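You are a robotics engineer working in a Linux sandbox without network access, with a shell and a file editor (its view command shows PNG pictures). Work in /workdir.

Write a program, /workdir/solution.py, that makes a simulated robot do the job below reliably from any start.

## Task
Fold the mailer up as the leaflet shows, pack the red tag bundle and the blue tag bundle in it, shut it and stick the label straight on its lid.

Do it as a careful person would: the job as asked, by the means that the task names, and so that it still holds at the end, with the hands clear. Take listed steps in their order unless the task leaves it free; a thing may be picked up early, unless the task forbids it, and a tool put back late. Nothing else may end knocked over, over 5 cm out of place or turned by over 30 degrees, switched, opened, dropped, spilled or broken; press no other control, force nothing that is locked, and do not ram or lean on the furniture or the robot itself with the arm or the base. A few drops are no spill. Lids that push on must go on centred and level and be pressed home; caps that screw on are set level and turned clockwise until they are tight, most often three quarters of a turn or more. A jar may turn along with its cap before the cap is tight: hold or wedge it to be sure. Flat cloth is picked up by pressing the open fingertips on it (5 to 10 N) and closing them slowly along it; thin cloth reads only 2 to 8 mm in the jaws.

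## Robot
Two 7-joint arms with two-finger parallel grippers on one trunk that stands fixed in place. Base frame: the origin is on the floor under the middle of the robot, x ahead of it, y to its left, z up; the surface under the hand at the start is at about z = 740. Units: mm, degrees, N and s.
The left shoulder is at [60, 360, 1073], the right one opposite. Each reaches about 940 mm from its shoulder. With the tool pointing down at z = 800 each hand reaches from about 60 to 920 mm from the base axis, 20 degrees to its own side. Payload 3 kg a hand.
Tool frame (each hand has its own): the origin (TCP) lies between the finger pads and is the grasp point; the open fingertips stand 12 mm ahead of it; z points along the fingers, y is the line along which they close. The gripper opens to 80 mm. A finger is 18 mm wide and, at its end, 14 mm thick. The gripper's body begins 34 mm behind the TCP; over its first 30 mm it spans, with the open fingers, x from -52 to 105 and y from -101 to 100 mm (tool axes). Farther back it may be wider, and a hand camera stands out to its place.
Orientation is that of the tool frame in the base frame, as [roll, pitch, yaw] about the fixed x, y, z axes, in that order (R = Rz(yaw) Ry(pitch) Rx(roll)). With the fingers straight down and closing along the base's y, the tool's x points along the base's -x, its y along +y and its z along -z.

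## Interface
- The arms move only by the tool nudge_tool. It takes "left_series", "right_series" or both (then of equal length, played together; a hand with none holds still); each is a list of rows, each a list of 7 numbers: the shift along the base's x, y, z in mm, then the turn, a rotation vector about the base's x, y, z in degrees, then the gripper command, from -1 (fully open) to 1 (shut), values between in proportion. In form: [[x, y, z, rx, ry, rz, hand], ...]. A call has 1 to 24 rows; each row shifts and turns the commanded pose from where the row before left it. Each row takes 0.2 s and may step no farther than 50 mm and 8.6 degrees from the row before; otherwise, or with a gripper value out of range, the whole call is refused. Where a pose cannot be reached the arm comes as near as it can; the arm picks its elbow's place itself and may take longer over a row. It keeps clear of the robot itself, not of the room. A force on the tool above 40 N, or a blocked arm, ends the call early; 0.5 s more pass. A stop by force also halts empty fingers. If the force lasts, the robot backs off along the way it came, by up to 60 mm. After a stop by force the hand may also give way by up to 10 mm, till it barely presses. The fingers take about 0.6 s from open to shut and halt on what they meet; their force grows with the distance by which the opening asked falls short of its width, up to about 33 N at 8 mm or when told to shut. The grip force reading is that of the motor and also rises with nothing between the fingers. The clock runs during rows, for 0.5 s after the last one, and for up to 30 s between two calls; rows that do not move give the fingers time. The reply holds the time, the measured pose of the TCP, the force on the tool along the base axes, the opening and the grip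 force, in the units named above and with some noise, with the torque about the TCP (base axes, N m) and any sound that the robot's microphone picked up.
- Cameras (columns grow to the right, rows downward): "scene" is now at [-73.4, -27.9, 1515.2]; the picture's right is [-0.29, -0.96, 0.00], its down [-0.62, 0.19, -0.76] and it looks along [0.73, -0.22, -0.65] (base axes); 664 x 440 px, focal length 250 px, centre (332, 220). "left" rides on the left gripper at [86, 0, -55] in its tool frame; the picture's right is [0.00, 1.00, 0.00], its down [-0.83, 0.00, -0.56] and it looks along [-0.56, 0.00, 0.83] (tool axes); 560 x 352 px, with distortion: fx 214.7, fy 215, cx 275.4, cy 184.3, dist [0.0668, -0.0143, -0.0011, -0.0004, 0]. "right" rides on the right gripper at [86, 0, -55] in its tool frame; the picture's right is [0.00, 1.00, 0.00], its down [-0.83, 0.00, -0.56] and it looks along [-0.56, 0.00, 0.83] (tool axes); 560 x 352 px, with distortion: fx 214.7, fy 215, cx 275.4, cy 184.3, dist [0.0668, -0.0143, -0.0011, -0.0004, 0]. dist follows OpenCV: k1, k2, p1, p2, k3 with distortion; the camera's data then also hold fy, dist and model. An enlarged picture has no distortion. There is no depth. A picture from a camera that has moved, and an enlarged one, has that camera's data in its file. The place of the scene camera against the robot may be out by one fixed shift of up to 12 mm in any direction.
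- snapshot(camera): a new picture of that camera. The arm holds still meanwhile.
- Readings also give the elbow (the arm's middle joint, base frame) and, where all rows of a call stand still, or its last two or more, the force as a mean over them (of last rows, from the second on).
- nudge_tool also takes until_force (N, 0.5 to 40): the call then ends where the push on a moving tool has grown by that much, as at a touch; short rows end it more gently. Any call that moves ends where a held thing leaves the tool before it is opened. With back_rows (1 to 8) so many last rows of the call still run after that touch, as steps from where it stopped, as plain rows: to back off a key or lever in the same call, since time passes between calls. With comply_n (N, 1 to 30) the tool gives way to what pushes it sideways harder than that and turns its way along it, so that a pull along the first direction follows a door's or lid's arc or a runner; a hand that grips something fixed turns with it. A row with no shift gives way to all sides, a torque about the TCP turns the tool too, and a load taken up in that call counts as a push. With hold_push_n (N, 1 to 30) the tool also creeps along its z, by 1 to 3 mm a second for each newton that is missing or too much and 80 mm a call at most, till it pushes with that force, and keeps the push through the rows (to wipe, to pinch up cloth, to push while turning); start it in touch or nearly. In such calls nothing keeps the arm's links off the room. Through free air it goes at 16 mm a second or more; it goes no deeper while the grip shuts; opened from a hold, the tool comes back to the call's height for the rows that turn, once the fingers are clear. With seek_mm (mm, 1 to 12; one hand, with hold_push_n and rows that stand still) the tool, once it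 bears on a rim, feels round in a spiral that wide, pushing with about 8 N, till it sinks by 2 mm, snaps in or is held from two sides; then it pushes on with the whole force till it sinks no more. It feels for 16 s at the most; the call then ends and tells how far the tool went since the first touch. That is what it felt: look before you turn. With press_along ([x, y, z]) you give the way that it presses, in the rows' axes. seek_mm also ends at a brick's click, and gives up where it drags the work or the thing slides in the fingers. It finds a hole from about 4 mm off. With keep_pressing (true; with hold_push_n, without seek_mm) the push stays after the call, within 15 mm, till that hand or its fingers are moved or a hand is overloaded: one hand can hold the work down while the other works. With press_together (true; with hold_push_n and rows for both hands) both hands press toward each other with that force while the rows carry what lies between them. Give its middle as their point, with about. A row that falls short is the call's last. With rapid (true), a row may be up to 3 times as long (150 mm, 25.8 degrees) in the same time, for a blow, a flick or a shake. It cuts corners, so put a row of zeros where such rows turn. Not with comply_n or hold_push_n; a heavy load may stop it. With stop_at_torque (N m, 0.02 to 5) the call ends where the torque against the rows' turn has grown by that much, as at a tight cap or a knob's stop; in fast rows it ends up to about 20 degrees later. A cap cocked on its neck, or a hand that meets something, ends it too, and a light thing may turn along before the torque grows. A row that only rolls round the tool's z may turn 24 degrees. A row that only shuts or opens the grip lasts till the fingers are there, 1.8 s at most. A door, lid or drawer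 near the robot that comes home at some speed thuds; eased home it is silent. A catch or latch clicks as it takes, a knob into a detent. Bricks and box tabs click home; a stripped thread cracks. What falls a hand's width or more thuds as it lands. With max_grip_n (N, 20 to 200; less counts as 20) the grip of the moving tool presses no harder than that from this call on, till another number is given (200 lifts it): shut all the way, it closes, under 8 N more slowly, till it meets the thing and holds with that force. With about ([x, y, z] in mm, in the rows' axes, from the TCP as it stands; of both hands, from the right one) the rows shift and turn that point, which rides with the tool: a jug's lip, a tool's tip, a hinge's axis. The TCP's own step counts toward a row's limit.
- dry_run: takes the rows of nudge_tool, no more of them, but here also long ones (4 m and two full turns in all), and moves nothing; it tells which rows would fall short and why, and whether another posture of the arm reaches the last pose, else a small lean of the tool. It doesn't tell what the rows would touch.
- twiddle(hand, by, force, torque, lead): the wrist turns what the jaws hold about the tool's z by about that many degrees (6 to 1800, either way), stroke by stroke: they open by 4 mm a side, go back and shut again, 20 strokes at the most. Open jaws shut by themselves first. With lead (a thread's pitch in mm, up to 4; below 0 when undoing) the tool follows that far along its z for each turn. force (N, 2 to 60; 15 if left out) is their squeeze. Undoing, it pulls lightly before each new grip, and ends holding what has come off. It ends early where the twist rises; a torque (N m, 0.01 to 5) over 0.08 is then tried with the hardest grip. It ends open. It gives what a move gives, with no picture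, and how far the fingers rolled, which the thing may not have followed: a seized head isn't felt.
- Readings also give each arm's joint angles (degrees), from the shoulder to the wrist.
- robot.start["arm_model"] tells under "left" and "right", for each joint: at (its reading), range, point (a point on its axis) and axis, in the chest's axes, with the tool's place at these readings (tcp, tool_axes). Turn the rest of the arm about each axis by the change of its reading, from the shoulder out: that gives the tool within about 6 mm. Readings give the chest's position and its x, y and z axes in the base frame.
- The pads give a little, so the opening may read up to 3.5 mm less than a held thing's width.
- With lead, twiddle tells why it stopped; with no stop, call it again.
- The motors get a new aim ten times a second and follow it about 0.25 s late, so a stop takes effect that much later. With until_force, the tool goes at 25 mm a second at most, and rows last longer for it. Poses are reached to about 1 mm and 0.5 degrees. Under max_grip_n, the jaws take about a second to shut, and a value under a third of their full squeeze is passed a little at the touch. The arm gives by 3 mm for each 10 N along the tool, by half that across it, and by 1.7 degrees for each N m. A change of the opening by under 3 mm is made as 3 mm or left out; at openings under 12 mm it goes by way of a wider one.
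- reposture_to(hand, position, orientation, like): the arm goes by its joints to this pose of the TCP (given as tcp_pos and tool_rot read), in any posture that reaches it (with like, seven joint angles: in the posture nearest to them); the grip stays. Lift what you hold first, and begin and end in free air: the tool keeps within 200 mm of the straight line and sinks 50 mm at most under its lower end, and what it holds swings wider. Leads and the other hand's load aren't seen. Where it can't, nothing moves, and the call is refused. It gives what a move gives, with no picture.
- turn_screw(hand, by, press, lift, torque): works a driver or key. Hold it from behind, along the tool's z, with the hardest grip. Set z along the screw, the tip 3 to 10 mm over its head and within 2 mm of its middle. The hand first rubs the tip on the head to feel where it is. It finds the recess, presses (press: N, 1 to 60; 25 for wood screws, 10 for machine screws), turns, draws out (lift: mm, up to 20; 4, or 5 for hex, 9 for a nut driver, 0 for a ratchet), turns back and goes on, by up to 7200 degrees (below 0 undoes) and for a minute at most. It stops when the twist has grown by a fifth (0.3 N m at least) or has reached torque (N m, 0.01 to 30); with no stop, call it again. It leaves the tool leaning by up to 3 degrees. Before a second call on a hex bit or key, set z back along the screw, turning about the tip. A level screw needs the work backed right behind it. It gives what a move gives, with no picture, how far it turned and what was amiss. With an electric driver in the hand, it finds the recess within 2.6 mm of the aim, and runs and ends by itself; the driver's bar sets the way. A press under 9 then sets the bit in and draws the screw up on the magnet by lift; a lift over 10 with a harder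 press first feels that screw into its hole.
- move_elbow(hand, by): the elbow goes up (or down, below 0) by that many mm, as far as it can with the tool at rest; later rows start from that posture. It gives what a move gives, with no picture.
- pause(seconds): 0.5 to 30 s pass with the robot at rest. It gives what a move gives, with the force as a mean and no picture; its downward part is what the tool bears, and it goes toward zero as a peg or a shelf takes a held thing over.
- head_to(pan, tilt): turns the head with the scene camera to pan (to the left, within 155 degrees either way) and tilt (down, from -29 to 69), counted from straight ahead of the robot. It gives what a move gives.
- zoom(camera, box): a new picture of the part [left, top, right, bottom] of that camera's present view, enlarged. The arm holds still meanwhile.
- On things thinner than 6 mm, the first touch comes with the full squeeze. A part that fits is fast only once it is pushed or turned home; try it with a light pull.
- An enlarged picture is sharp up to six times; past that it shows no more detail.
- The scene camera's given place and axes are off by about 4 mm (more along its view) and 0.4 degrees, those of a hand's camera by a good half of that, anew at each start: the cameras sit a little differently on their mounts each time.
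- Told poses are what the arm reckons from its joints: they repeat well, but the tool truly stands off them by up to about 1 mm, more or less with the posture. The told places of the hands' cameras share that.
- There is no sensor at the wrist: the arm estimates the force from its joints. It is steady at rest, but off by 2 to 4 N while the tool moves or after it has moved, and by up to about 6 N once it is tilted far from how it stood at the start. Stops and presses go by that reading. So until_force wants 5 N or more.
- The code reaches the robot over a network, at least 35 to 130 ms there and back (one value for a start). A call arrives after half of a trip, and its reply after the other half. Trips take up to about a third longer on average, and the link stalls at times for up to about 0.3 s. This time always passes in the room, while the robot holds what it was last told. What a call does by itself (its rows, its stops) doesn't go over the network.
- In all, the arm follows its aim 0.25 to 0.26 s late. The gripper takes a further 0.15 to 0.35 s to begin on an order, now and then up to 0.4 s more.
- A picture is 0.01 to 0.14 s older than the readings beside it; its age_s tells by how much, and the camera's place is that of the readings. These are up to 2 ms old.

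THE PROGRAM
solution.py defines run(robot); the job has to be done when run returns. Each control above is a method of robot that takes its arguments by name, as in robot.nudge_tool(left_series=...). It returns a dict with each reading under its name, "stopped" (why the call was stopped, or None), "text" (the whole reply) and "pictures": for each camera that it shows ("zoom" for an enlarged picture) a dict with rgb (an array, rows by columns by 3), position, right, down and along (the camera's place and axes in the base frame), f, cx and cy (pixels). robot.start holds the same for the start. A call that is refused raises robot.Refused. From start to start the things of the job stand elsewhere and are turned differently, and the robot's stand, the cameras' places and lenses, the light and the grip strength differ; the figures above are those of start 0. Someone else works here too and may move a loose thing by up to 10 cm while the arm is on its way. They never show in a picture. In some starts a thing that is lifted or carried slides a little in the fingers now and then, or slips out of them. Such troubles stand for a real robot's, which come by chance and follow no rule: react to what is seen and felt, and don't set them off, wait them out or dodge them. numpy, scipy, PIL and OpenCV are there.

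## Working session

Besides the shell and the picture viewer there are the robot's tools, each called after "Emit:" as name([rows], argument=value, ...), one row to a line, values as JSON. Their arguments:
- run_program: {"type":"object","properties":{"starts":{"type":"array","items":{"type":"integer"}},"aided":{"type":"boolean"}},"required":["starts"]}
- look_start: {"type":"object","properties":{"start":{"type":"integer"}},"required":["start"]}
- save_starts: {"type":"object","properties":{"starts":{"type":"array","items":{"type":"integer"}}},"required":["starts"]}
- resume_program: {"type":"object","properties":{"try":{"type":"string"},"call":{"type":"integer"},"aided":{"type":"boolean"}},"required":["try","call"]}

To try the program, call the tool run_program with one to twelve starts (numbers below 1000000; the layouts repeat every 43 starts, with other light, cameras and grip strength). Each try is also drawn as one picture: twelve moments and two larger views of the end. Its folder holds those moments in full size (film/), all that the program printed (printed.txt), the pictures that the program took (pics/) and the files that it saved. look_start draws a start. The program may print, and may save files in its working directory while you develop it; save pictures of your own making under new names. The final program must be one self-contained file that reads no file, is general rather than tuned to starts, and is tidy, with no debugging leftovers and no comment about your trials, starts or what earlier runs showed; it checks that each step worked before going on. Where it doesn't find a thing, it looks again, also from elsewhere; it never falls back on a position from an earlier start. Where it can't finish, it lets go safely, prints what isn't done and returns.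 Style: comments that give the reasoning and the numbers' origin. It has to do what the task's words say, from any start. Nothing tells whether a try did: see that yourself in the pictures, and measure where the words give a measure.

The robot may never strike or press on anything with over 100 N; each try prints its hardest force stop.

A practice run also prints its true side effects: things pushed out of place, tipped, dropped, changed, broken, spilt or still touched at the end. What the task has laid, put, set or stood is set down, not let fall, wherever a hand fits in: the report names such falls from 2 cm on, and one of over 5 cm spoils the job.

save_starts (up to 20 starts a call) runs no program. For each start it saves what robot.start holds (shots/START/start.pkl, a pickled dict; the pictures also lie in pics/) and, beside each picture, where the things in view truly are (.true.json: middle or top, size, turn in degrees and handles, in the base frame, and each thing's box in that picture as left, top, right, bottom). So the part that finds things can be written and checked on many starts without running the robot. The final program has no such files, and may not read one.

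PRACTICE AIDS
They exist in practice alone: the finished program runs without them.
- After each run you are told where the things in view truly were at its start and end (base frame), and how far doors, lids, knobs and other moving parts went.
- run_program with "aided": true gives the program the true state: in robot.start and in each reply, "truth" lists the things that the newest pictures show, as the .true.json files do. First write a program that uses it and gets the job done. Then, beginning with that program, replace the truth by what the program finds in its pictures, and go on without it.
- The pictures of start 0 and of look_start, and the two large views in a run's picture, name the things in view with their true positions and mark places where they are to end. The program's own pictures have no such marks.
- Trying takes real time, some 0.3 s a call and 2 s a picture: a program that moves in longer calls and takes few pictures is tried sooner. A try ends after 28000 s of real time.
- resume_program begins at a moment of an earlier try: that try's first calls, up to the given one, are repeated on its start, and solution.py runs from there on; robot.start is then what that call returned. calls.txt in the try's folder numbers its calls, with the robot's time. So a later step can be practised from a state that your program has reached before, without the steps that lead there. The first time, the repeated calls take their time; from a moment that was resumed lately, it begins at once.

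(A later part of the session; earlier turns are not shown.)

```bash
cd /workdir; cat src/e_job.py
```

```text
# ------------------------------------------------------------------ the job

REST = {'left': (470, 470), 'right': (470, -370)}
# Joint angles that lead reposture_to into the wanted posture. The arms are mirror images, so one
# set serves both. They come from the arm model, chosen to keep the joints off their limits.
AT_REST = (-12, -10, 0, 140, 0, 50, -12)
AT_TUCK = (21, 15, 2, 124, 38, 26, -82)
AT_ANCHOR = (-5, 46, 29, 105, 35, 40, -119)
SIDE = {'right': 1, 'left': -1}
OTHER = {'right': 'left', 'left': 'right'}
GRIP_X = 50.0       # the front wall and the tuck flap are pinched this far from the middle
BUNDLE_GRIP = 20    # N; the lightest grip that the robot offers


class Bench:
    """What is known about the table, and the ways to find out."""

    def __init__(self, robot):
        self.arms = Arms(robot)
        self.box, self.folds, self.bundles = None, {}, {}
        self.edge = self.leaflet = self.label = self.whole_view = None

    def rest(self, hand, height=290):
        self.arms.swing_to(hand, Pose((*REST[hand], TABLE + height), downward(-X), 80), AT_REST)

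    def overview(self):
        """The work area from the head; hands that are 460 mm up hide none of it."""
        for hand in HANDS:
            self.rest(hand, 460)
        if self.whole_view is None:
            self.arms.call('head_to', pan=0, tilt=48)
            self.whole_view = self.arms.look('scene')
        return self.arms.zoom(self.whole_view, np.array([580, -40, TABLE]), 680)

    def hand_views(self):
        """Pictures from both hands that cover the work area between them."""
        for hand, y, camera in (('left', 330, Y), ('right', -330, -Y), ('left', 330, -X), ('right', -330, -X)):
            self.rest(hand)
            self.arms.go(hand, Pose((500, y, TABLE + 290), downward(camera), 80))
            view = self.arms.look(hand)
            self.rest(hand)
            yield view

    def seek(self, what, see, view=None):
        """The first thing that `see` finds, from the head or else from the hands."""
        found = see(view or self.overview())
        views = self.hand_views()
        while not found:
            view = next(views, None)
            if view is None:
                raise Trouble(f'the {what} is nowhere to be seen')
            found = see(view)
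        return found

    def seek_blank(self, view=None):
        self.box = self.seek('flat mailer', lambda v: see_blank(v, self.edge), view).frame

    def seek_bundle(self, colour, view=None):
        # Farther left than the left hand's resting place stand other red and blue things.
        self.bundles[colour] = self.seek(colour + ' bundle', lambda v: next(
            (frame for frame in see_bundles(v, colour, self.edge) if frame.y < 560), None), view)

    def survey(self):
        view = self.overview()
        self.edge = self.seek("table's edge", see_edge, view)
        self.leaflet = see_leaflet(view, self.edge)
        self.seek_blank(view)
        self.label = self.seek('label', see_label, view)
        for colour in ('red', 'blue'):
            self.seek_bundle(colour, view)
        # The head's camera may be out by 20 mm, a hand's by a quarter of that.
        rough = self.edge
        self.edge = next((x for x in map(see_edge, self.hand_views()) if x and abs(x - rough) < 45), None)
        if self.edge is None:
            raise Trouble("the hands' cameras do not find the table's edge where the head's does")

    def calibrate(self):
        """Find how each hand's camera sits, from the flat blank seen with the hand turned two ways."""
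        views = []
        self.rest('right')
        for hand in HANDS:
            for camera in (-SIDE[hand] * Y, -X):
                self.arms.go(hand, [Pose(self.box(0, 40, 170) + 30 * camera, downward(camera), 80)] * 2)
                views.append(self.arms.look(hand))
            self.rest(hand)
        fit = Fit(views, MAILER, self.box, mounts=('left', 'left', 'right', 'right'))
        if fit.support < 600 or fit.bare > .02:
            raise Trouble('the blank did not lie still for the cameras')
        self.box = fit.frame
        self.arms.mounts.update(fit.mounts)

    def measure(self, hand, **loose):
        """Bring the mailer's place and the named folds up to date from where that hand is."""
        loose = {name.replace('_', ' '): spread for name, spread in loose.items()}
        # A fold that has been worked is known to a few degrees; an untouched one is flat.
        loose = {**{name: 3 for name in self.folds}, **loose}
        folds = {name: self.folds.get(name, 0) for name in loose}
        fit = Fit([self.arms.look(hand)], MAILER, self.box, folds, loose, reaches=(24, 12, 6, 3, 2))
        if fit.support < 40 or fit.bare > .1:
            raise Trouble('the mailer is not as it should be by now')
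        self.box, self.folds = fit.frame, fit.folds
        return fit


class Bundles(Bench):
    """Moving the tag bundles."""

    def bundle_grip(self, bundle, offset):
        """The left hand's grip across a bundle, `offset` from its middle toward the camera's end."""
        bearing = np.degrees(np.arctan2(*(bundle.origin - SHOULDER['left'])[1::-1]))
        # The last joint is in the middle of its range with the camera 140 degrees round from the arm.
        camera = heading(bearing + 140 + wrap(bundle.yaw - bearing - 140, 180))
        for lean in (0, 8, 15, 22):     # a far bundle is reached with the wrist leaning back
            axes = downward(camera, camera * np.sign(camera @ -heading(bearing)), lean)
            pose = Pose(bundle(0, 0, 5 + TIP * cos(lean) + 9 * sin(lean)) + camera * offset, axes, 70)
            if max(stretch('left', pose), stretch('left', pose.raised(120))) < 700:
                break
        return pose

    def holds_bundle(self):
        return 32 < self.arms.opening('left') < 46

    def take_bundle(self, colour, offset):
        """Pick it up; gives the grip as it would be with the bundle lying at the base's origin."""
        arms = self.arms
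        for _ in range(5):
            arms.settle('left', self.bundle_grip(self.bundles[colour], offset).raised(120))
            near = [frame for frame in see_bundles(arms.look('left'), colour, self.edge)
                    if frame.gap(self.bundles[colour], 0) < 150]
            if not near:
                self.seek_bundle(colour)
                continue
            moved, self.bundles[colour] = near[0].gap(self.bundles[colour], 0), near[0]
            if moved > 25:      # look once more from right above it
                continue
            grip = self.bundle_grip(near[0], offset)
            arms.go('left', [grip.raised(70), grip.raised(30)])
            arms.go('left', [grip] * 2, step=10)
            arms.grip('left', 0, 5, max_grip_n=BUNDLE_GRIP)
            if self.holds_bundle():
                yaw = near[0].yaw + 180 * (grip.axes[:, 0] @ near[0].way(1, 0) < 0)
                own = Frame(near[0].x, near[0].y, yaw)
                return Pose(own.to_own(grip.place), own.axes.T @ grip.axes, 0)
            self.drop_grip(70)
        raise Trouble(f'the {colour} bundle could not be gripped')

    @staticmethod
    def carrying(grip, frame, height):
        """The hand's pose that has the bundle at that frame, with its underside so high."""
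        return Pose(frame.to_base(grip.place) + Z * height, frame.axes @ grip.axes, 0)

    def drop_grip(self, opening):
        self.arms.grip('left', opening)
        self.arms.go('left', self.arms.aim['left'].raised(120), max_grip_n=200)

    def park_bundles(self):
        """Set both bundles down to the left of where the mailer is folded."""
        # Another job's parts lie there, from 108 to 302 mm behind the table's edge. The strip before them
        # serves unless it is too near the shoulder for the elbow; then the strip behind them is within reach.
        if self.edge > 360:
            slots = [Frame(self.edge + 52, y, 90) for y in (490, 380)]
        else:
            slots = [Frame(self.edge + 365, y, 180) for y in (420, 340)]
        for colour, slot in zip(sorted(self.bundles, key=lambda c: self.bundles[c].gap(slots[0], 0)), slots):
            for _ in range(4):
                grip = self.take_bundle(colour, 0)
                # Low, so that a slip is harmless, but over the other bundle; first to the strip, then along it.
                way = [self.arms.aim['left'].raised(26),
                       self.carrying(grip, Frame(slot.x, min(self.bundles[colour].y, slot.y), slot.yaw), 26),
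                       self.carrying(grip, slot, 26)]
                self.arms.go('left', way, step=30)
                if self.holds_bundle():
                    self.arms.go('left', [self.carrying(grip, slot, .5)] * 2, step=6)
                    self.drop_grip(60)
                    self.bundles[colour] = slot
                    break
                self.drop_grip(60)
                self.seek_bundle(colour)
            else:
                raise Trouble(f'the {colour} bundle keeps slipping out')

    def pack(self, colour, x):
        """Lay a bundle on the mailer's floor, lengthwise from front to back, at that x."""
        arms, box = self.arms, self.box
        # Gripped near its front end, the hand stays clear of the lid.
        grip = self.take_bundle(colour, 30)
        at = lambda x, y, z: self.carrying(grip, Frame(*box(x, y)[:2], box.yaw - 90), z)
        lifted = arms.aim['left'].raised(26)
        arms.go('left', [lifted, lifted.shifted(Y * min(0, 270 - lifted.place[1])),
                         at(-190, -30, 26), at(-150, -70, 80), at(x, -57, 80)], step=30)
        arms.go('left', [at(x, -37, 65), at(x, 3, 65), at(x, 3, 22)], step=20)
        arms.go('left', [at(x, 3, 8.5)] * 2, step=5)
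        arms.grip('left', 45)
        arms.go('left', [at(x, 3, 62).opened(45), at(x, -57, 82).opened(45), at(-150, -77, 110).opened(45)], max_grip_n=200)


def front_pinch(box, fold, opening=0, height=0, tip=0):
    """The right hand's pinch on the front wall; `tip` raises the floor about the back crease."""
    crease = box(GRIP_X, DEPTH - 2 * DEPTH * cos(tip), height + 2 * DEPTH * sin(tip))
    return Section(crease, box.way(0, 1), box.way(1, 0)).arc(47, fold, fold - 90, opening)


def tuck_pinch(box, hand, fold, opening=0, height=0, back=0, lag=0, pitch=14, x=GRIP_X):
    """A pinch 40 mm up the tuck flap, with the back wall and the lid in one plane at `fold`.

    The flap trails that plane by `lag` degrees; `back` withdraws the hand along the flap.
    """
    s = SIDE[hand]
    section = Section(box(s * x, DEPTH, height), box.way(0, -1), box.way(s, 0))
    u = -(WALL + LID) * cos(fold) - (40 + back) * cos(fold - lag)
    h = (WALL + LID) * sin(fold) + (40 + back) * sin(fold - lag)
    return section.pose(u, h + HALF_CARD, fold - lag - 90, opening, pitch=pitch)


def holder(box, hand, opening=0, height=0):
    """The pinch that holds the lid upright, with the wrist leaning away from the other hand.

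    The lid's crease gives by 4 degrees, so the back wall then leans out by 2 or 3: the side walls'
    tops only fit between front and back wall while these do not lean in.
    """
    return tuck_pinch(box, hand, 90.3, opening, height, lag=-1.2, pitch=25)


def ear_pose(box, hand, end, wall, fold, radius, height, opening, across=0, ahead=0, yaw=None, pitch=0):
    """A tool point (see Section.pose) on an ear, `radius` from its crease and `height` up the wall.

    `end` is 1 for the back wall and -1 for the front one, which stands at `wall` degrees.
    """
    s, yaw = SIDE[hand], fold if yaw is None else yaw
    up = box.way(0, end * cos(wall), sin(wall))
    along = lambda a: box.way(s * cos(a), -end * sin(wall) * sin(a), cos(wall) * sin(a))
    axes = tool_axes(-up * cos(pitch) - along(yaw) * sin(pitch), end * along(yaw))
    point = box(85 * s, DEPTH * end, HALF_CARD) + up * height + along(fold) * radius
    return Pose(point - along(yaw - 90) * across - axes[:, 2] * ahead, axes, opening)


def wall_grip(box, hand, opening=0, height=44):
    return Pose(box(85 * SIDE[hand], -8, height), downward(box.way(0, -1)), opening)


class Folding(Bundles):
    """Folding the blank into an open box.

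    A crease keeps about two thirds of what it is bent beyond 14 degrees, so whatever has to
    stand by itself is bent well past its place and then let back.
    """

    def pinches(self, hand, what):
        if not 1.5 < self.arms.opening(hand) < 6:       # the card reads 2.8 mm, empty jaws 0
            raise Trouble(f'the {hand} hand has not got the {what}')

    def stations(self):
        """Where the mailer lies for the first folds, for its right side and for its left side."""
        # 590 mm out, both arms work round it with room to spare; a forearm passes up to 210 mm behind it.
        x = min(590, self.leaflet - 228)
        # The feeder ends 75 mm left of the label; at the three stations the right hand reaches out that low
        # by 215, 335 and 205 mm.
        clear = self.label.y + 75 + 10
        return (Frame(490 + (self.edge - 285) * .35, max(0, clear + 215), -22),
                Frame(x, max(50, clear + 335), -62), Frame(x, max(-50, clear + 205), -108))

    def slide_blank(self, goal, near, straight):
        """Drag the blank with one fingertip pair of each hand until it is that near to the goal."""
        # Leaning outward keeps the wrists apart; leaning more, the left camera would graze the parts beside it.
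        arms, lean = self.arms, {'left': 10, 'right': 16}
        for _ in range(12):
            middle, target = self.box(0, 40), goal(0, 40)     # 105 mm round this point there is card all over
            way, twist = target - middle, wrap(goal.yaw - self.box.yaw)
            if abs(way[0]) < near and abs(way[1]) < 2 * near and abs(twist) < straight:
                return
            # The card lags the fingers by a tenth of the way and a quarter of the turn.
            length = np.linalg.norm(way)
            way *= 1 + min(.1 * length + 4, 12) / max(length, 4)
            twist = np.clip(1.25 * twist + 8 * np.sign(twist) * (abs(twist) > 4), -70, 70) * (abs(twist) > straight / 2)

            # Where the right hand would meet the feeder, it pulls alone, at the middle.
            alone = np.linalg.norm(middle - 105 * heading(90 - twist / 2) - 55 * Y - self.label(0, 40)) < 205
            twist, aside = (0, {'left': 105 * Y + 10 * Z, 'right': 105 * Y}) if alone else (twist, dict.fromkeys(HANDS, 0))

            def hands(shares, z):
                return {hand: [Pose(middle + way * t - SIDE[hand] * 105 * heading(90 + twist * (t - .5)) + aside[hand] + Z * z,
                                    downward(-SIDE[hand] * Y, -SIDE[hand] * Y, lean[hand]), 0) for t in shares] for hand in HANDS}

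            arms.move(**hands([0, 0], 150))
            if self.follow_blank() > 15:        # it has been moved meanwhile
                continue
            arms.move(**hands([0, 0], 23))
            arms.sync(*HANDS)
            arms.move(**hands([0, 0], 14.3), step=3)      # 2.5 mm into the card presses with about 8 N
< truncated lines 290-322 >
...ch it, crease it, and take the blank to the first station."""
        arms, box = self.arms, self.box
        section = Section(box(GRIP_X, DEPTH), box.way(0, 1), box.way(1, 0))
        hook = lambda fold, out=0: section.arc(165 + out, fold, -27, 46, -23, TIP - 15)
        hold = lambda z, y=88: Pose(box(-48, y, z), downward(box.way(0, -1), box.way(0, 1), 35), 80)
        arms.swing_to('left', hold(200, 140), (-22, 56, 50, 105, -25, 72, 30))
        arms.swing_to('right', hook(-1, 25).raised(170), (15, 40, 40, 133, -105, 40, 52))
        arms.move(left=[hold(26)] * 2, right=[hook(-1, 25)] * 2)
        arms.sync(*HANDS)
        arms.move(left=[hold(13)] * 2, right=[hook(-1)] * 2, step=6)
        # With the back wall held down, floor and front wall rise as one, till the jaws can close on them.
        arms.go('right', [hook(fold) for fold in steps(-1, 58, 3)])
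        arms.go('right', [front_pinch(box, 63, 20, tip=56)] + [front_pinch(box, 63, tip=56)] * 4)
        self.pinches('right', 'front wall')
        arms.wait(3)
        arms.go('right', [front_pinch(box, 63, tip=tip) for tip in steps(56, 30, 5)])
        arms.go('left', [hold(40, 98), hold(200, 140)])
        self.rest('left')
        # Set the floor down on the table; the last 3 degrees slowly, as a pinched crease is stiff.
        box = Frame(max(box.x, self.edge + 110), box.y, box.yaw)
        arms.go('right', [front_pinch(box, 70, tip=tip) for tip in (30, *steps(30, 3, 5), *steps(3, 0, .75))], step=15)
        arms.go('right', [front_pinch(box, fold) for fold in (*steps(70, 126, 5), *steps(126, 80, 6))])
        self.box, self.folds = self.stations()[0], {'front': 80, 'back': 25, 'lid': 0, 'tuck': 0}
        arms.go('right', [front_pinch(box.toward(self.box, t), 80, height=1) for t in steps(0, 1, .08)], step=20)
        self.pinches('right', 'front wall')

    def take_lid(self):
        """The first fold has left the back wall and the lid some 25 degrees up: pinch the tuck flap there."""
        arms = self.arms
        arms.swing_to('left', tuck_pinch(self.box, 'left', 24, back=60, lag=-15).raised(120), (10, 40, 0, 110, 60, 90, -60))
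        arms.grip('left', 80)
        self.measure('left', back=8)
        at = lambda *rest, **options: tuck_pinch(self.box, 'left', 24, *rest, lag=-10, **options)
        arms.go('left', [at(80, back=60), at(80)])
        arms.grip('left', 0)
        self.pinches('left', 'tuck flap')

    def crease_front(self):
        """The hand cannot roll far enough with the wall pinched, so one fingertip lays it nearly flat."""
        arms, box = self.arms, self.box

        def push(fold, x=-20):
            u, h = -42 * cos(fold) - HALF_CARD * sin(fold), 42 * sin(fold) + HALF_CARD * (1 - cos(fold))
            return Section(box(x, -DEPTH), box.way(0, 1), box.way(1, 0)).pose(u, h, 0, 30, -15, TIP)

        arms.go('right', [front_pinch(box, 75)] + [front_pinch(box, 75, 30)] * 3 + [push(62, GRIP_X), push(62)])
        arms.go('right', [push(fold) for fold in (*steps(62, 125, 6), *steps(125, 152, 3))])
        for fold in (158, 164, 170):    # from 140 degrees on the ears bear on the side flaps and give slowly
            arms.go('right', [push(fold - 3), push(fold)])
            arms.wait(2)
        arms.go('right', [push(fold) for fold in steps(170, 72, 7)] + [front_pinch(box, 86, 30)])
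        arms.grip('right', 0)
        self.pinches('right', 'front wall')
        self.folds.update({'front': 87, 'right front ear': -30, 'left front ear': -30})

    def back_wall(self):
        """Raise the back wall by the tuck flap, on the way to the second station, and crease it there."""
        arms, start, goal = self.arms, self.box, self.stations()[1]
        arms.go('left', [tuck_pinch(start, 'left', fold, height=-1, lag=np.interp(fold, (24, 36), (-10, 0)))
                         for fold in steps(24, 55, 4)])
        way = [(Frame(*start.toward(goal, t * t).origin[:2], start.toward(goal, t).yaw), 55 + 35 * t)
               for t in steps(0, 1, .07)]
        arms.move(left=[tuck_pinch(box, 'left', fold) for box, fold in way],
                  right=[front_pinch(box, 86, height=1) for box, _ in way], step=20)
        self.pinches('left', 'tuck flap')
        arms.wait(2)
        # Ease the crease's spring off, or it would tip the box backward once the front is free.
        arms.go('left', [tuck_pinch(goal, 'left', 83, height=-1), tuck_pinch(goal, 'left', 76, height=-2, lag=-7)])
        self.box, self.folds['back'] = goal, 76
        arms.go('right', [front_pinch(goal, 86)] + [front_pinch(goal, 86, 40)] * 3 + [front_pinch(goal, 86, 40).backed(45)])
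        arms.go('right', [self.over_flap('right', 150)] * 2)
        self.measure('right', right_front_ear=20, left_front_ear=20)
        arms.settle('right', self.over_flap('right', 24))
        arms.go('right', [self.over_flap('right', 12)] * 2, step=4)
        x = -self.box.to_own(arms.pose('left').place)[0]
        at = lambda fold, opening=0: tuck_pinch(self.box, 'left', fold, opening, x=x,
                                                lag=np.interp(fold, (76, 90, 100, 149), (-7, 0, 0, 14)))
        arms.go('left', [at(fold) for fold in steps(76, 149, 5)])
        arms.wait(4)
        arms.go('left', [at(fold) for fold in steps(149, 90, 5)] + [at(90, 30)] * 3 + [holder(self.box, 'left', 30)])
        arms.go('left', [holder(self.box, 'left')] * 4 + [holder(self.box, 'left', height=-1)])
        self.pinches('left', 'tuck flap')
        self.folds['back'] = 90
        arms.go('right', self.over_flap('right', 30))

    def over_flap(self, hand, height):
        """Over the end of that side's flat flap, looking at the box; at 12 mm the fingertips hold it down."""
        s = SIDE[hand]
        return Pose(self.box(180 * s, 0, height), downward(self.box.way(s, 0)), 56)

    def inspect_side(self, hand, **loose):
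        self.arms.go(hand, [self.over_flap(hand, 150)] * 2)
        return self.measure(hand, **loose)

    def ears(self, hand):
        """Turn that side's two ears in; the other hand holds the lid."""
        arms, s = self.arms, SIDE[hand]
        self.inspect_side(hand)
        box = self.box

        def push(fold):
            # The outer finger pushes the back ear. The pitch keeps the hand off the lid and its wing.
            by = lambda folds, values: np.interp(fold, folds, values)
            opening = by((0, 20, 60, 90, 130), (80, 62, 72, 72, 28))
            return ear_pose(box, hand, 1, 88, fold, by((0, 90, 130), (42, 43, 42)), by((0, 20, 45), (24, 32, 36)), opening,
                            opening / 2 - by((90, 130), (HALF_CARD, 7)), 8, np.clip(fold, 0, 90),
                            by((0, 20, 45, 60, 90, 130), (34, 37, 27, 20, 19, 22)))

        outside = push(-18).shifted(box.way(60 * s, 0, 45))
        arms.swing_to(hand, outside.raised(120), (10, 45, 20, 110, -30, 70, -40))
        arms.go(hand, outside)
        arms.settle(hand, push(-18))
        arms.go(hand, [push(fold) for fold in steps(-18, 128, 6)])
        arms.wait(4)
        arms.go(hand, [push(fold) for fold in steps(128, 70, 10)] + [push(70).shifted(box.way(10 * s, -30, 90))])
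        pinch = lambda fold, opening=0, height=38: ear_pose(box, hand, -1, 90, fold, 35, height, opening)
        arms.go(hand, [pinch(0, 76, 120), pinch(0, 76)])
        arms.grip(hand, 0)
        self.pinches(hand, 'front ear')

        def sweep(fold, height=38):
            # Beyond square, the outer finger's front corner pushes on alone. An ear that stuck out over
            # the side flap would be lifted by it, and would tip the front wall outward.
            corner = ear_pose(box, hand, -1, 90, fold, np.interp(fold, (90, 120), (26, 38)), height, 24, 12 - HALF_CARD, yaw=90)
            return corner.shifted(box.way(0, 9 - HALF_CARD * cos(fold)))

        arms.go(hand, [pinch(fold) for fold in steps(0, 90, 7)] + [pinch(90, 8), sweep(90), sweep(90)])
        arms.go(hand, [sweep(fold) for fold in steps(90, 152, 6)])
        arms.wait(3)
        arms.go(hand, [sweep(fold) for fold in steps(152, 78, 8)] + [sweep(78, 110)])
        self.folds.update({hand + ' back ear': 75, hand + ' front ear': 88})
        self.inspect_side(hand, **{hand + ' back ear': 15, hand + ' front ear': 15})

    def raise_side(self, hand):
        """Get a finger under that side's flap, while the other hand tips the box, and crease it upward."""
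        arms, box, s, other = self.arms, self.box, SIDE[hand], OTHER[hand]
        section = Section(box(WIDTH * s, 0), box.way(-s, 0), box.way(0, -1))
        # Rolled by 35 degrees, the lower finger reaches 24 mm in under an edge that is 30 mm up.
        hook = lambda x: section.pose(WIDTH - x, 30, -35, 76, -38, TIP - 24)
        held = arms.aim[other]
        tipped = lambda deg: held.raised(.5).turned(box(-211 * s, 0), box.way(0, -s), deg)

        def lift(fold):
            opening = np.interp(fold, (25, 50), (76, 24))
            return section.arc(120, fold, -35, opening, -opening / 2, TIP - 24, pitch=np.interp(fold, (30, 70), (0, 10)))

        arms.swing_to(hand, hook(234).raised(170), (5, 40, 10, 110, -10, 50, -10))
        arms.move(**{hand: hook(234), other: tipped(6.5)})
        arms.go(hand, [hook(205)] * 2, step=8)
        arms.move(**{hand: [lift(fold) for fold in np.linspace(16, 24, 6)],
                     other: [tipped(deg) for deg in steps(6.5, 0, 1.5)] + [held]})
        arms.go(hand, [lift(fold) for fold in steps(24, 82, 4)])
        arms.wait(3)
        arms.go(hand, [lift(fold) for fold in steps(82, 42, 8)] + [lift(38).opened(50), lift(38).opened(50).backed(40)])
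        self.folds[hand + ' outer'] = 42
        arms.go(hand, [self.over_flap(hand, 170).shifted(box.way(30 * s, 0))] * 2)
        self.measure(hand, **{hand + ' outer': 15})
        self.pinches(other, 'tuck flap')

    def roll_side(self, hand):
        """Stand the flap up, roll its inner wall over the ears and press its tabs into the floor."""
        arms, box, s = self.arms, self.box, SIDE[hand]
        section = Section(box(WIDTH * s, -8), box.way(-s, 0), box.way(0, -1))
        back = 25 + FINGER      # the inner finger's back does the pushing

        def push(fold, out=0):
            # The jaws open only on the way up, which keeps the low side of the hand in from the feeder.
            u = -104 * cos(fold) - HALF_CARD * sin(fold) - np.interp(fold, (35, 75), (14, 0)) - out
            opening = np.interp(fold, (42, 70), (14, 50))
            return section.pose(u, HALF_CARD + 104 * sin(fold), -30, opening, opening / 2 + FINGER, TIP, pitch=8)

        def over(fold):
            radius = np.interp(fold, (0, 90), (47, 58))
            return section.pose(radius * sin(fold) - HALF_CARD * cos(fold), RIM + radius * cos(fold) + HALF_CARD * sin(fold),
                                np.interp(fold, (0, 80), (-30, 0)), 50, back, TIP, pitch=np.interp(fold, (40, 90), (8, 4)))

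        # The outer finger's face stands at u while the inner one sweeps the inner wall down.
        astride = lambda u, z, opening: section.pose(u, z, 0, opening, -opening / 2, TIP, pitch=4)
        # Here z is the height of the wall's top, on which the palm presses.
        home = lambda z, roll, opening: section.pose(-HALF_CARD, z, roll, opening, -4.75, TIP - 41)
        arms.go(hand, push(38, 16).raised(70))
        arms.settle(hand, push(38, 16))
        arms.go(hand, [push(fold) for fold in steps(34, 90, 5)] + [over(fold) for fold in steps(0, 90, 7)])
        arms.go(hand, [astride(-5, 42, 50), astride(-3, 42, 50), astride(-3, 24, 50)], step=4)
        arms.go(hand, [astride(-2, 20, 38)] * 2 + [astride(-2, 18, 26)] * 3)
        if arms.opening(hand) > 30:
            raise Trouble(f'the {hand} inner wall does not go down')
        arms.heard = ''
        for roll in (1, 3, 5):
            arms.go(hand, [home(60, 0, 0)] * 4)
            arms.go(hand, [home(z, roll, 0) for z in (57, 54, 51, 49, 49)])
            arms.go(hand, [home(49, roll, 13)] * 4)
            arms.go(hand, [home(z, 2, 13) for z in (47, 45, 45, 45)])
            arms.go(hand, [home(58, 0, 13)] * 2)
            if arms.heard.count('click') >= 2:
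                break
        arms.go(hand, [home(61, 0, 24)] * 3 + [wall_grip(box, hand, 24)])
        self.folds.update({f'{hand} {name}': 90 for name in ('outer', 'top', 'inner', 'front ear', 'back ear')})

    def leave_tuck(self, hand):
        held = self.arms.aim[hand].opened(40)
        self.arms.go(hand, [held] * 3 + [held.backed(50), held.backed(50).shifted(self.box.way(150 * SIDE[hand], 0, 20))])

    def take_tuck(self, hand):
        arms, at = self.arms, holder(self.box, hand, 60, 1)
        arms.swing_to(hand, at.backed(50).shifted(self.box.way(60 * SIDE[hand], 0, 10)), AT_TUCK)
        arms.go(hand, [at.backed(50), at] + [at.opened(0)] * 4 + [holder(self.box, hand, height=-1)])
        self.pinches(hand, 'tuck flap')

    def change_sides(self):
        """Take the box by its finished wall to the third station, where the hands swap their roles."""
        arms, start = self.arms, self.box
        arms.go('right', [wall_grip(start, 'right')] * 4)
        self.leave_tuck('left')
        self.box = self.stations()[2]
        arms.go('right', [wall_grip(start.toward(self.box, t), 'right') for t in steps(0, 1, .1)])
        arms.go('right', [wall_grip(self.box, 'right', 30)] * 3 + [wall_grip(self.box, 'right', 30, 90)])
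        self.inspect_side('right')
        self.take_tuck('right')

    def wing(self, hand):
        """Turn that side's wing in, with the hand pointing at it from the side; the other hand holds the lid."""
        arms, box, s = self.arms, self.box, SIDE[hand]

        def push(fold, opening, radius=47):
            # The front finger's tip rolls on the wing's outer face: with its back up to 90 degrees, then its pad.
            across, radius = (opening / 2 + FINGER, radius) if fold <= 90 else (opening / 2, radius - FINGER)
            x = 77 + radius * cos(fold) + HALF_CARD * sin(fold) + 9 * sin(25)
            y = 52.5 - radius * sin(fold) + HALF_CARD * cos(fold)
            return Pose(box(s * x, y + across, 120), tool_axes(box.way(-s * cos(25), 0, -sin(25)), Z), opening).backed(TIP)

        beyond = lambda fold: push(fold, np.interp(fold, (90, 125, 156), (48, 34, 16)))
        outside = push(-15, 20, 45).shifted(box.way(45 * s, 0))
        arms.swing_to(hand, outside.raised(30), (5, 45, -10, 100, 80, 70, -20))
        arms.go(hand, outside)
        arms.settle(hand, push(-15, 20, 45))
        arms.go(hand, [push(fold, np.interp(fold, (0, 70), (20, 48)), np.interp(fold, (0, 90), (43, 47)))
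                       for fold in steps(-15, 90, 8)] + [beyond(fold) for fold in steps(90, 156, 8)])
        arms.wait(2)
        arms.go(hand, [beyond(fold) for fold in steps(156, 91, 10)]
                + [beyond(91).shifted(box.way(x * s, 0, z)) for x, z in ((60, 0), (90, 190))])
        self.folds[hand + ' wing'] = 90
```

```bash
cd /workdir; cat src/f_finish.py; cat dev/hook.py; cat dev/b.sh
```

```text
def lid_lines(lid, tuck):
    """(y, z) of the tuck flap's crease and the directions of lid and flap, with the lid `lid` degrees open."""
    along_lid, along_flap = np.array([-cos(lid), sin(lid)]), np.array([-cos(lid - tuck), sin(lid - tuck)])
    return np.array([DEPTH, RIM]) + LID * along_lid, along_lid, along_flap


def flap_pinch(box, lid, tuck, opening=0, distance=40):
    crease, _, along_flap = lid_lines(lid, tuck)
    y, z = crease + distance * along_flap
    return Section(box(20, 0), box.way(0, -1), box.way(1, 0)).pose(-y, z, 90 - lid + tuck, opening, pitch=10)


def span(box, lid, tuck, on_lid=40, opening=None, roll=None):
    """The rear fingertip on the lid, `on_lid` from the flap's crease, and the front one 25 mm down the flap."""
    crease, along_lid, along_flap = lid_lines(lid, tuck)
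    rear = crease - on_lid * along_lid + HALF_CARD * along_lid[::-1] * (1, -1)
    gap = rear - (crease + 25 * along_flap + HALF_CARD * along_flap[::-1] * (1, -1))
    opening = np.hypot(*gap) if opening is None else opening
    roll = np.degrees(np.arctan2(gap[1], gap[0])) if roll is None else roll
    return Section(box(0, 0), box.way(0, -1), box.way(1, 0)).pose(
        -rear[0], rear[1], roll, opening, -opening / 2, TIP + 9 * sin(12), pitch=12)


LABEL_PITCH = -20   # the wrist leans to the left, away from the wall and from the last joint's end


def label_pinch(frame, y, z, roll, opening=0, x=0):
    """The fingertips at (y, z) of that frame, pointing down and toward +y."""
    return Section(frame(x, 0), frame.way(0, -1), frame.way(1, 0)).pose(-y, z, roll, opening, 0, TIP, pitch=LABEL_PITCH)


class Job(Folding):
    """Shutting and labelling, and the order of it all."""

    def anchor(self, y=0, opening=76):
        """Hold the box down with the left fingertips on the outer edge of its left wall, clear of the lid."""
        # With less lean the two wrists meet; with more, the box creeps out from under the fingertips.
        axes = downward(self.box.way(-1, 0), self.box.way(-1, 0), 38)
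        at = lambda z: Pose(self.box(-WIDTH, y, z), axes, opening).backed(TIP)
        self.arms.swing_to('left', at(130).shifted(self.box.way(-40, 0)), AT_ANCHOR)
        self.arms.settle('left', at(68))
        self.arms.go('left', [at(52)] * 2, step=3)      # presses with about 15 N

    def weigh_anchor(self):
        self.arms.go('left', [self.arms.aim['left'].raised(z) for z in (22, 112)])

    def crease_tuck(self):
        """Fold the tuck flap forward. The lid leans back meanwhile, which spares the wrist that much roll."""
        arms = self.arms
        self.anchor()
        box = self.box
        arms.swing_to('right', flap_pinch(box, 90, 0, distance=110), AT_TUCK)
        arms.go('right', [flap_pinch(box, 90, 0, 60, 90), flap_pinch(box, 90, 0, 60)])
        arms.grip('right', 0)
        self.pinches('right', 'tuck flap')
        arms.go('right', [flap_pinch(box, 90 + 50 * fold / 107, fold) for fold in steps(0, 107, 7)])
        arms.wait(2)
        arms.go('right', [flap_pinch(box, np.interp(fold, (62, 107), (90, 140)), fold) for fold in steps(107, 62, 7)]
                + [flap_pinch(box, 90, 62, 30)] * 3 + [flap_pinch(box, 96, 62, 50, 85)])
        self.folds.update(lid=-12, tuck=59)
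        self.weigh_anchor()
        self.rest('right')
        self.rest('left')

    def shut(self):
        """Draw the lid forward, bend the tuck flap in between two fingertips, feed it behind the front wall."""
        arms = self.arms
        self.inspect_side('right', lid=10, tuck=10)
        box, bent = self.box, 120
        pull = lambda lid: span(box, lid, 60, 9, 80, -15)
        arms.go('right', self.over_flap('right', 290))
        self.anchor()
        arms.swing_to('right', pull(114).raised(70), (18, 32, 0, 92, 16, 60, -65))
        arms.go('right', [pull(lid) for lid in (114, *steps(114, 43, 5))])
        arms.go('right', [span(box, 42, 45, opening=80), span(box, 42, 45)])
        arms.go('right', [span(box, np.interp(tuck, (45, bent), (42, 35)), tuck) for tuck in steps(45, bent, 6)])
        arms.go('right', [span(box, lid, bent) for lid in steps(35, 21, 2)])
        # The flap's tip is 13 mm in. The front finger swings off it while the rear one takes the lid on down.
        press = lambda lid: span(box, lid, bent, opening=np.interp(lid, (4, 12), (20, 54)),
                                 roll=np.interp(lid, (2, 15, 21), (0, -18, 12)))
        arms.go('right', [press(21)] * 2 + [press(lid) for lid in (*steps(21, 15, 1.5), *steps(15, -4, 2))])
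        arms.go('right', [press(0).raised(15), press(0).raised(100)])
        self.folds.update(lid=90, tuck=90)
        self.weigh_anchor()
        self.rest('left')
        self.inspect_side('right', lid=20)

    def take_label(self):
        """Lift the label's free end on the lower pad till it lies flat there, pinch it and peel the label off."""
        arms = self.arms
        self.rest('right')
        arms.go('right', [Pose(self.label(0, -20, 200), downward(-Y), 80)] * 2)
        self.label = see_label(arms.look('right'))
        roll = 40
        # The label bends 28 mm from its free end; that end rests 11 mm up the pad.
        section = Section(self.label(0, -14.2, FEEDER_HEIGHT - HALF_CARD), self.label.way(0, 1), self.label.way(1, 0))
        lift = lambda fold, opening: section.arc(28.3, fold, -roll, opening, -opening / 2, TIP - 11, pitch=LABEL_PITCH)
        outside = lift(-15, 52).shifted(self.label.way(0, -25))
        self.rest('right')
        posture, cost = arms.roomy_posture('right', outside.raised(35))
        arms.swing_to('right', outside.raised(55), posture)
        arms.settle('right', outside)
        arms.go('right', [lift(fold, 52) for fold in (-15, *steps(-15, 90 - roll, 8))], step=8)
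        arms.go('right', [lift(90 - roll, opening) for opening in (44, 36, 28, 20, 12, 4, 0, 0, 0, 0)])
        peel = lambda a: label_pinch(self.label, 42.5 - 73 * cos(a), 83.5 + 73 * sin(a), roll)
        arms.go('right', [peel(a) for a in (15, 30, 45)], step=5)
        arms.go('right', label_pinch(self.label, -25, 160, roll), step=10)

    def stick_label(self):
        arms, box = self.arms, self.box

        def press(x, z, opening=46, lean=35):
            axes = downward(box.way(-1, 0), box.way(-1, 0), lean)
            return Pose(box(x, 0, z) - axes[:, 0] * 9 * (lean > 0), axes, opening).backed(TIP)

        lay = lambda a, up=0: label_pinch(box, 42.5 - 73 * cos(a), 60.5 + 73 * sin(a) + up, 58, 0, 20.5)
        arms.swing_to('right', lay(37, 60).shifted(box.way(50, 0)), (0, 20, 45, 130, -95, 62, 42))
        self.anchor(16, 40)
        arms.go('right', lay(37, 15))
        arms.go('right', [lay(a) for a in steps(40, 11, 3)])
        last = lay(11)
        upper = last.axes[:, 1] * np.sign(last.axes[2, 1])
        arms.go('right', [last.shifted(upper * w / 2).opened(w) for w in (0, 4, 8, 12, 16, 16, 16)])
        arms.go('right', arms.aim['right'].shifted(box.way(0, -30)), step=2)
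        arms.go('right', [arms.aim['right'].shifted(box.way(x, -10, z)) for x, z in ((0, 55), (120, 130))])
        self.rest('right')
        arms.go('left', arms.aim['left'].raised(22))
        for x, opening in ((5, 46), (35, 46), (35, 0), (5, 0)):
            arms.go('left', press(x, 70, opening, 0))
            arms.settle('left', press(x, 70, opening, 0))
            arms.go('left', [press(x, 56, opening, 0)] * 3 + [press(x, 70, opening, 0)], step=3)
        arms.go('left', [press(-60, 180, 80, 0)] * 2)

    def wings(self):
        self.arms.go('left', wall_grip(self.box, 'left', 24, 90))
        self.inspect_side('left')
        self.wing('left')
        self.leave_tuck('right')
        self.take_tuck('left')
        self.inspect_side('right')
        self.wing('right')
        self.leave_tuck('left')

    def plan(self):
        side = lambda hand: [(f'the {hand} ears', self.ears, hand), (f'the {hand} wall', self.raise_side, hand),
                             (f'the {hand} wall', self.roll_side, hand)]
        return [('finding the things', self.survey), ('making room', self.park_bundles),
                ('making room', self.bring_to_edge), ('the front wall', self.calibrate),
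                ('the front wall', self.front_wall), ('the front wall', self.take_lid),
                ('the front wall', self.crease_front), ('the back wall', self.back_wall),
                *side('right'), ('the left ears', self.change_sides), *side('left'),
                ("the lid's wings", self.wings), ('the tuck flap', self.crease_tuck),
                ('packing the blue bundle', self.pack, 'blue', 30), ('packing the red bundle', self.pack, 'red', -30),
                ('shutting the lid', self.shut), ('the label', self.take_label), ('the label', self.stick_label)]

    def run(self):
        for _, step, *arguments in self.plan():
            step(*arguments)


def run(robot):
    Job(robot).run()


# ---- development hook
from PIL import Image
import pickle, sys
np.set_printoptions(precision=1, suppress=True, linewidth=160)
VERBOSE = 1
import builtins
QUIET = True
def print(*a, loud=False, **k):
    with open('log.txt', 'a') as f: builtins.print(*a, file=f, **k)
    if loud or not QUIET: builtins.print(*a, **k)
def _short(n): return ''.join(w[0] for w in n.split()[1:]).upper()
def _abbr(n): return ''.join(w[0] for w in n.split()).upper()
class Spy:
    def __init__(s, r): s.r = r; s.T = {}; s.fresh = {}; s.start = r.start; s.Refused = r.Refused; s.n = 0; s.pic = None; s.npic = 0
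    def __getattr__(s, name):
        def f(**k):
            r = getattr(s.r, name)(**k); s.n += 1
            if name in ('snapshot', 'zoom'):
                s.fresh = {x['name']: x for x in r.get('truth', [])}; s.T.update(s.fresh); s.npic += 1
            odd = [l[:120] for l in r['text'].split('\n') if any(w in l for w in ('stopped in', 'heard', 'out of reach', 'short'))]
            if odd and VERBOSE: print('   !%d' % s.n, odd, loud='click, click' not in odd[0])
            return r
        return f
def _err(f, t): return '%.1f,%.1f,%.1f' % (*(f.axes.T @ (np.array([*t['centre'][:2], TABLE]) - f.origin))[:2], wrap(t['yaw'] - f.yaw, 180))
def _folds(spy): return ' '.join('%s=%.0f' % (_short(n), x['now']) for n, x in sorted(spy.fresh.items()) if abs(x.get('now', 0)) > 2.5 and n.startswith('mailer'))
def instrument(job, spy):
    def wrapm(n):
        f = getattr(job, n)
        def w(*a, **k):
            r = f(*a, **k); t = spy.T.get('mailer'); tag = '%d %s%s' % (spy.n, n, ' ' + a[0][0] if a and isinstance(a[0], str) else '')
            if n == 'survey':
                print(tag, 'edge %.0f leaf %.0f' % (job.edge, job.leaflet), *[k[0] + ':' + _err(fr, spy.T[k]) for k, fr in (('mailer', job.box), ('label', job.label), ('red tag bundle', job.bundles['red']), ('blue tag bundle', job.bundles['blue'])) if k in spy.T])
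            elif n == 'measure':
                print(' ', tag, 'err', t and _err(job.box, t), 'n%d b%.2f' % (r.support, r.bare), ' '.join('%s~%.0f' % (_abbr(k), job.folds[k.replace('_', ' ')]) for k in [x.replace('_', ' ') for x in k]), '|', _folds(spy))
            elif n == 'follow_blank': print(' ', tag, job.box, 'd%.0f' % r, t and _err(job.box, t))
            elif n == 'calibrate': print(tag, t and _err(job.box, t), *job.arms.mounts.values())
            elif n == 'take_bundle': t = spy.T.get(a[0] + ' tag bundle'); print(' ', tag, t and _err(job.bundles[a[0]], t), 'w%.1f' % job.arms.opening('left'))
            else: print(tag, *(['q', np.round(job.arms.reply['right_joint angles'])] if n in ('crease_tuck', 'take_label', 'shut') else []))
            pickle.dump({k: v for k, v in job.__dict__.items() if k in ('edge', 'leaflet', 'folds')} | dict(model=job.arms.model, box=(job.box.x, job.box.y, job.box.yaw), label=(job.label.x, job.label.y, job.label.yaw), bundles={c: (b.x, b.y, b.yaw) for c, b in job.bundles.items()}, mounts={k: v.tolist() for k, v in job.arms.mounts.items()}, aim={h: (p.place.tolist(), p.axes.tolist(), p.opening) for h, p in job.arms.aim.items()}), open('state_%03d_%s.pkl' % (spy.n, n), 'wb'))
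            return r
        w.step = n; setattr(job, n, w)
    for n in 'survey take_bundle park_bundles follow_blank calibrate measure front_wall take_lid crease_front back_wall ears raise_side roll_side change_sides wing wings bring_to_edge crease_tuck pack shut take_label stick_label'.split(): wrapm(n)
def restore(job, st):
    job.edge, job.leaflet, job.folds = st['edge'], st['leaflet'], st['folds']
    job.arms.model = st.get('model') or job.arms.model
    job.box, job.label = Frame(*st['box']), Frame(*st['label']); job.bundles = {c: Frame(*b) for c, b in st['bundles'].items()}
    job.arms.mounts = {k: np.array(v) for k, v in st['mounts'].items()}
    job.arms.aim = {h: Pose(p, np.array(a), o) for h, (p, a, o) in st['aim'].items()}
def run(robot):
    spy = Spy(robot); job = Job(spy); instrument(job, spy)
    try: MAIN(job)
    except Trouble as e:
        import traceback
        print('TROUBLE', spy.n, e, [(f.name, f.lineno) for f in traceback.extract_tb(e.__traceback__) if f.name not in ('w', 'run', 'MAIN', 'go', 'move')], loud=True)
        for h in HANDS: print(h, job.box and job.box.to_own(job.arms.pose(h).place), job.arms.force(h), job.arms.opening(h), np.round(job.arms.reply[h + '_joint angles']), loud=True)
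        for c in ('scene', 'left', 'right'): Image.fromarray(spy.snapshot(camera=c)['pictures'][c]['rgb']).save('p_end_%s.png' % c); print(_folds(spy))
def MAIN(job):
    for _, f, *a in job.plan(): f(*a)
def peek(job, name=None, cams=('right',), r=200, hs='lr'):
    a = job.arms; spy = a.robot; o = []
    for h in HANDS:
        if h[0] in hs: o.append('%s %s e%s F%s w%.1f' % (h[0], job.box.to_own(a.pose(h).place), (a.pose(h).place - a.aim[h].place) @ job.box.axes, a.force(h) @ job.box.axes, a.opening(h)))
    F = {}
    for c in cams:
        if c == 'scene':
            if job.whole_view is None: job.whole_view = a.look('scene')
            v = a.zoom(job.whole_view, job.box(0, 0, 60), r)
        else: v = a.look(c)
        F.update(spy.fresh)
        if name: Image.fromarray(v.data['rgb']).save('p_%s_%s.png' % (name, c[0]))
    spy.fresh = F; t = F.get('mailer')
    print('  >', name, *o, '\n      ', _folds(spy), t and '@%s t%.0f' % (_err(job.box, t), t['tilt']))
def trace(job, cams=('right',), hs='r', only=None):
    f = job.arms.move; n = [0]
    def w(*a, **k):
        try: f(*a, **k)
        finally:
            n[0] += 1
            if only is None or n[0] in only: peek(job, 't%02d' % n[0], cams, hs=hs)
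    job.arms.move = w
def go_on(job, first, last=None):
    plan = job.plan(); names = [(' '.join([getattr(f, 'step', f.__name__), *[x for x in a if isinstance(x, str)]])) for _, f, *a in plan]
    for _, f, *a in plan[names.index(first):last and names.index(last) + 1]: f(*a)
def trace_all(job, cams=('left', 'right'), hs='lr'):
    n = [0]
    for name in ('move', 'swing_to'):
        def w(*a, f=getattr(job.arms, name), name=name, **k):
            try: f(*a, **k)
            finally:
                n[0] += 1; peek(job, 't%02d%s' % (n[0], name[0]), cams, hs=hs)
        setattr(job.arms, name, w)
def wallpeek(job, hand, tag):
    a = job.arms; spy = a.robot; a.look(hand); T = spy.fresh; g = lambda n: T['mailer %s %s' % (hand, n)]['now']
    try: o, t, i = g('outer wall'), g('wall top'), g('inner wall'); x = 88.3 + 57 * cos(o) + 6.7 * cos(o + t) + 57 * cos(o + t + i); s = 'O%.1f T%.1f I%.1f tab%.1f' % (o, t, i, x) + ''.join(' %s%.1f' % (n[7], T[n]['now']) for n in ('mailer back wall', 'mailer front wall', 'mailer lid') if n in T)
    except KeyError: s = '?'
    p = job.box.to_own(a.pose(hand).place); print(' ', tag, 'z%.1f e%.1f' % (p[2], (a.pose(hand).place - a.aim[hand].place)[2]), 'F', a.force(hand) @ job.box.axes, 'w%.1f' % a.opening(hand), s)
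def upto_home(job, hand):
    class Stop(Exception): pass
    f = job.arms.move; n = [0]
    def w(*a, **k):
        f(*a, **k); n[0] += 1
        if n[0] == 5: raise Stop
    job.arms.move = w
    try: job.roll_side(hand)
    except Stop: job.arms.move = f
    s = SIDE[hand]; section = Section(job.box(WIDTH * s, -8), job.box.way(-s, 0), job.box.way(0, -1))
    return lambda z, roll, opening: section.pose(-HALF_CARD, z, roll, opening, -4.75, -34)
#!/bin/bash
# b.sh                      : src + hook
# b.sh RUN CALL "code"      : resume with the state saved at that call
cd /workdir; cat src/[a-y]_*.py dev/hook.py > solution.py
if [ -n "$1" ]; then python3 - "$@" <<'P'
import sys,glob,pickle
f=sorted(glob.glob(f'/workdir/runs/{sys.argv[1]}*/state_{int(sys.argv[2]):03d}_*.pkl'))[-1]; st=pickle.load(open(f,'rb'))
import numpy as np
def plain(x):
    if isinstance(x,dict): return {k:plain(v) for k,v in x.items()}
    if isinstance(x,(list,tuple)): return [plain(v) for v in x]
    return 1e9 if x==np.inf else float(x)
open('/workdir/solution.py','a').write('QUIET=False\ndef MAIN(job):\n    restore(job,%r)\n    job.arms.robot.n=%s\n'%(plain(st),sys.argv[2])+''.join('    '+l+'\n' for l in sys.argv[3].split('\n')))
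P
fi
python3 -m py_compile solution.py
```

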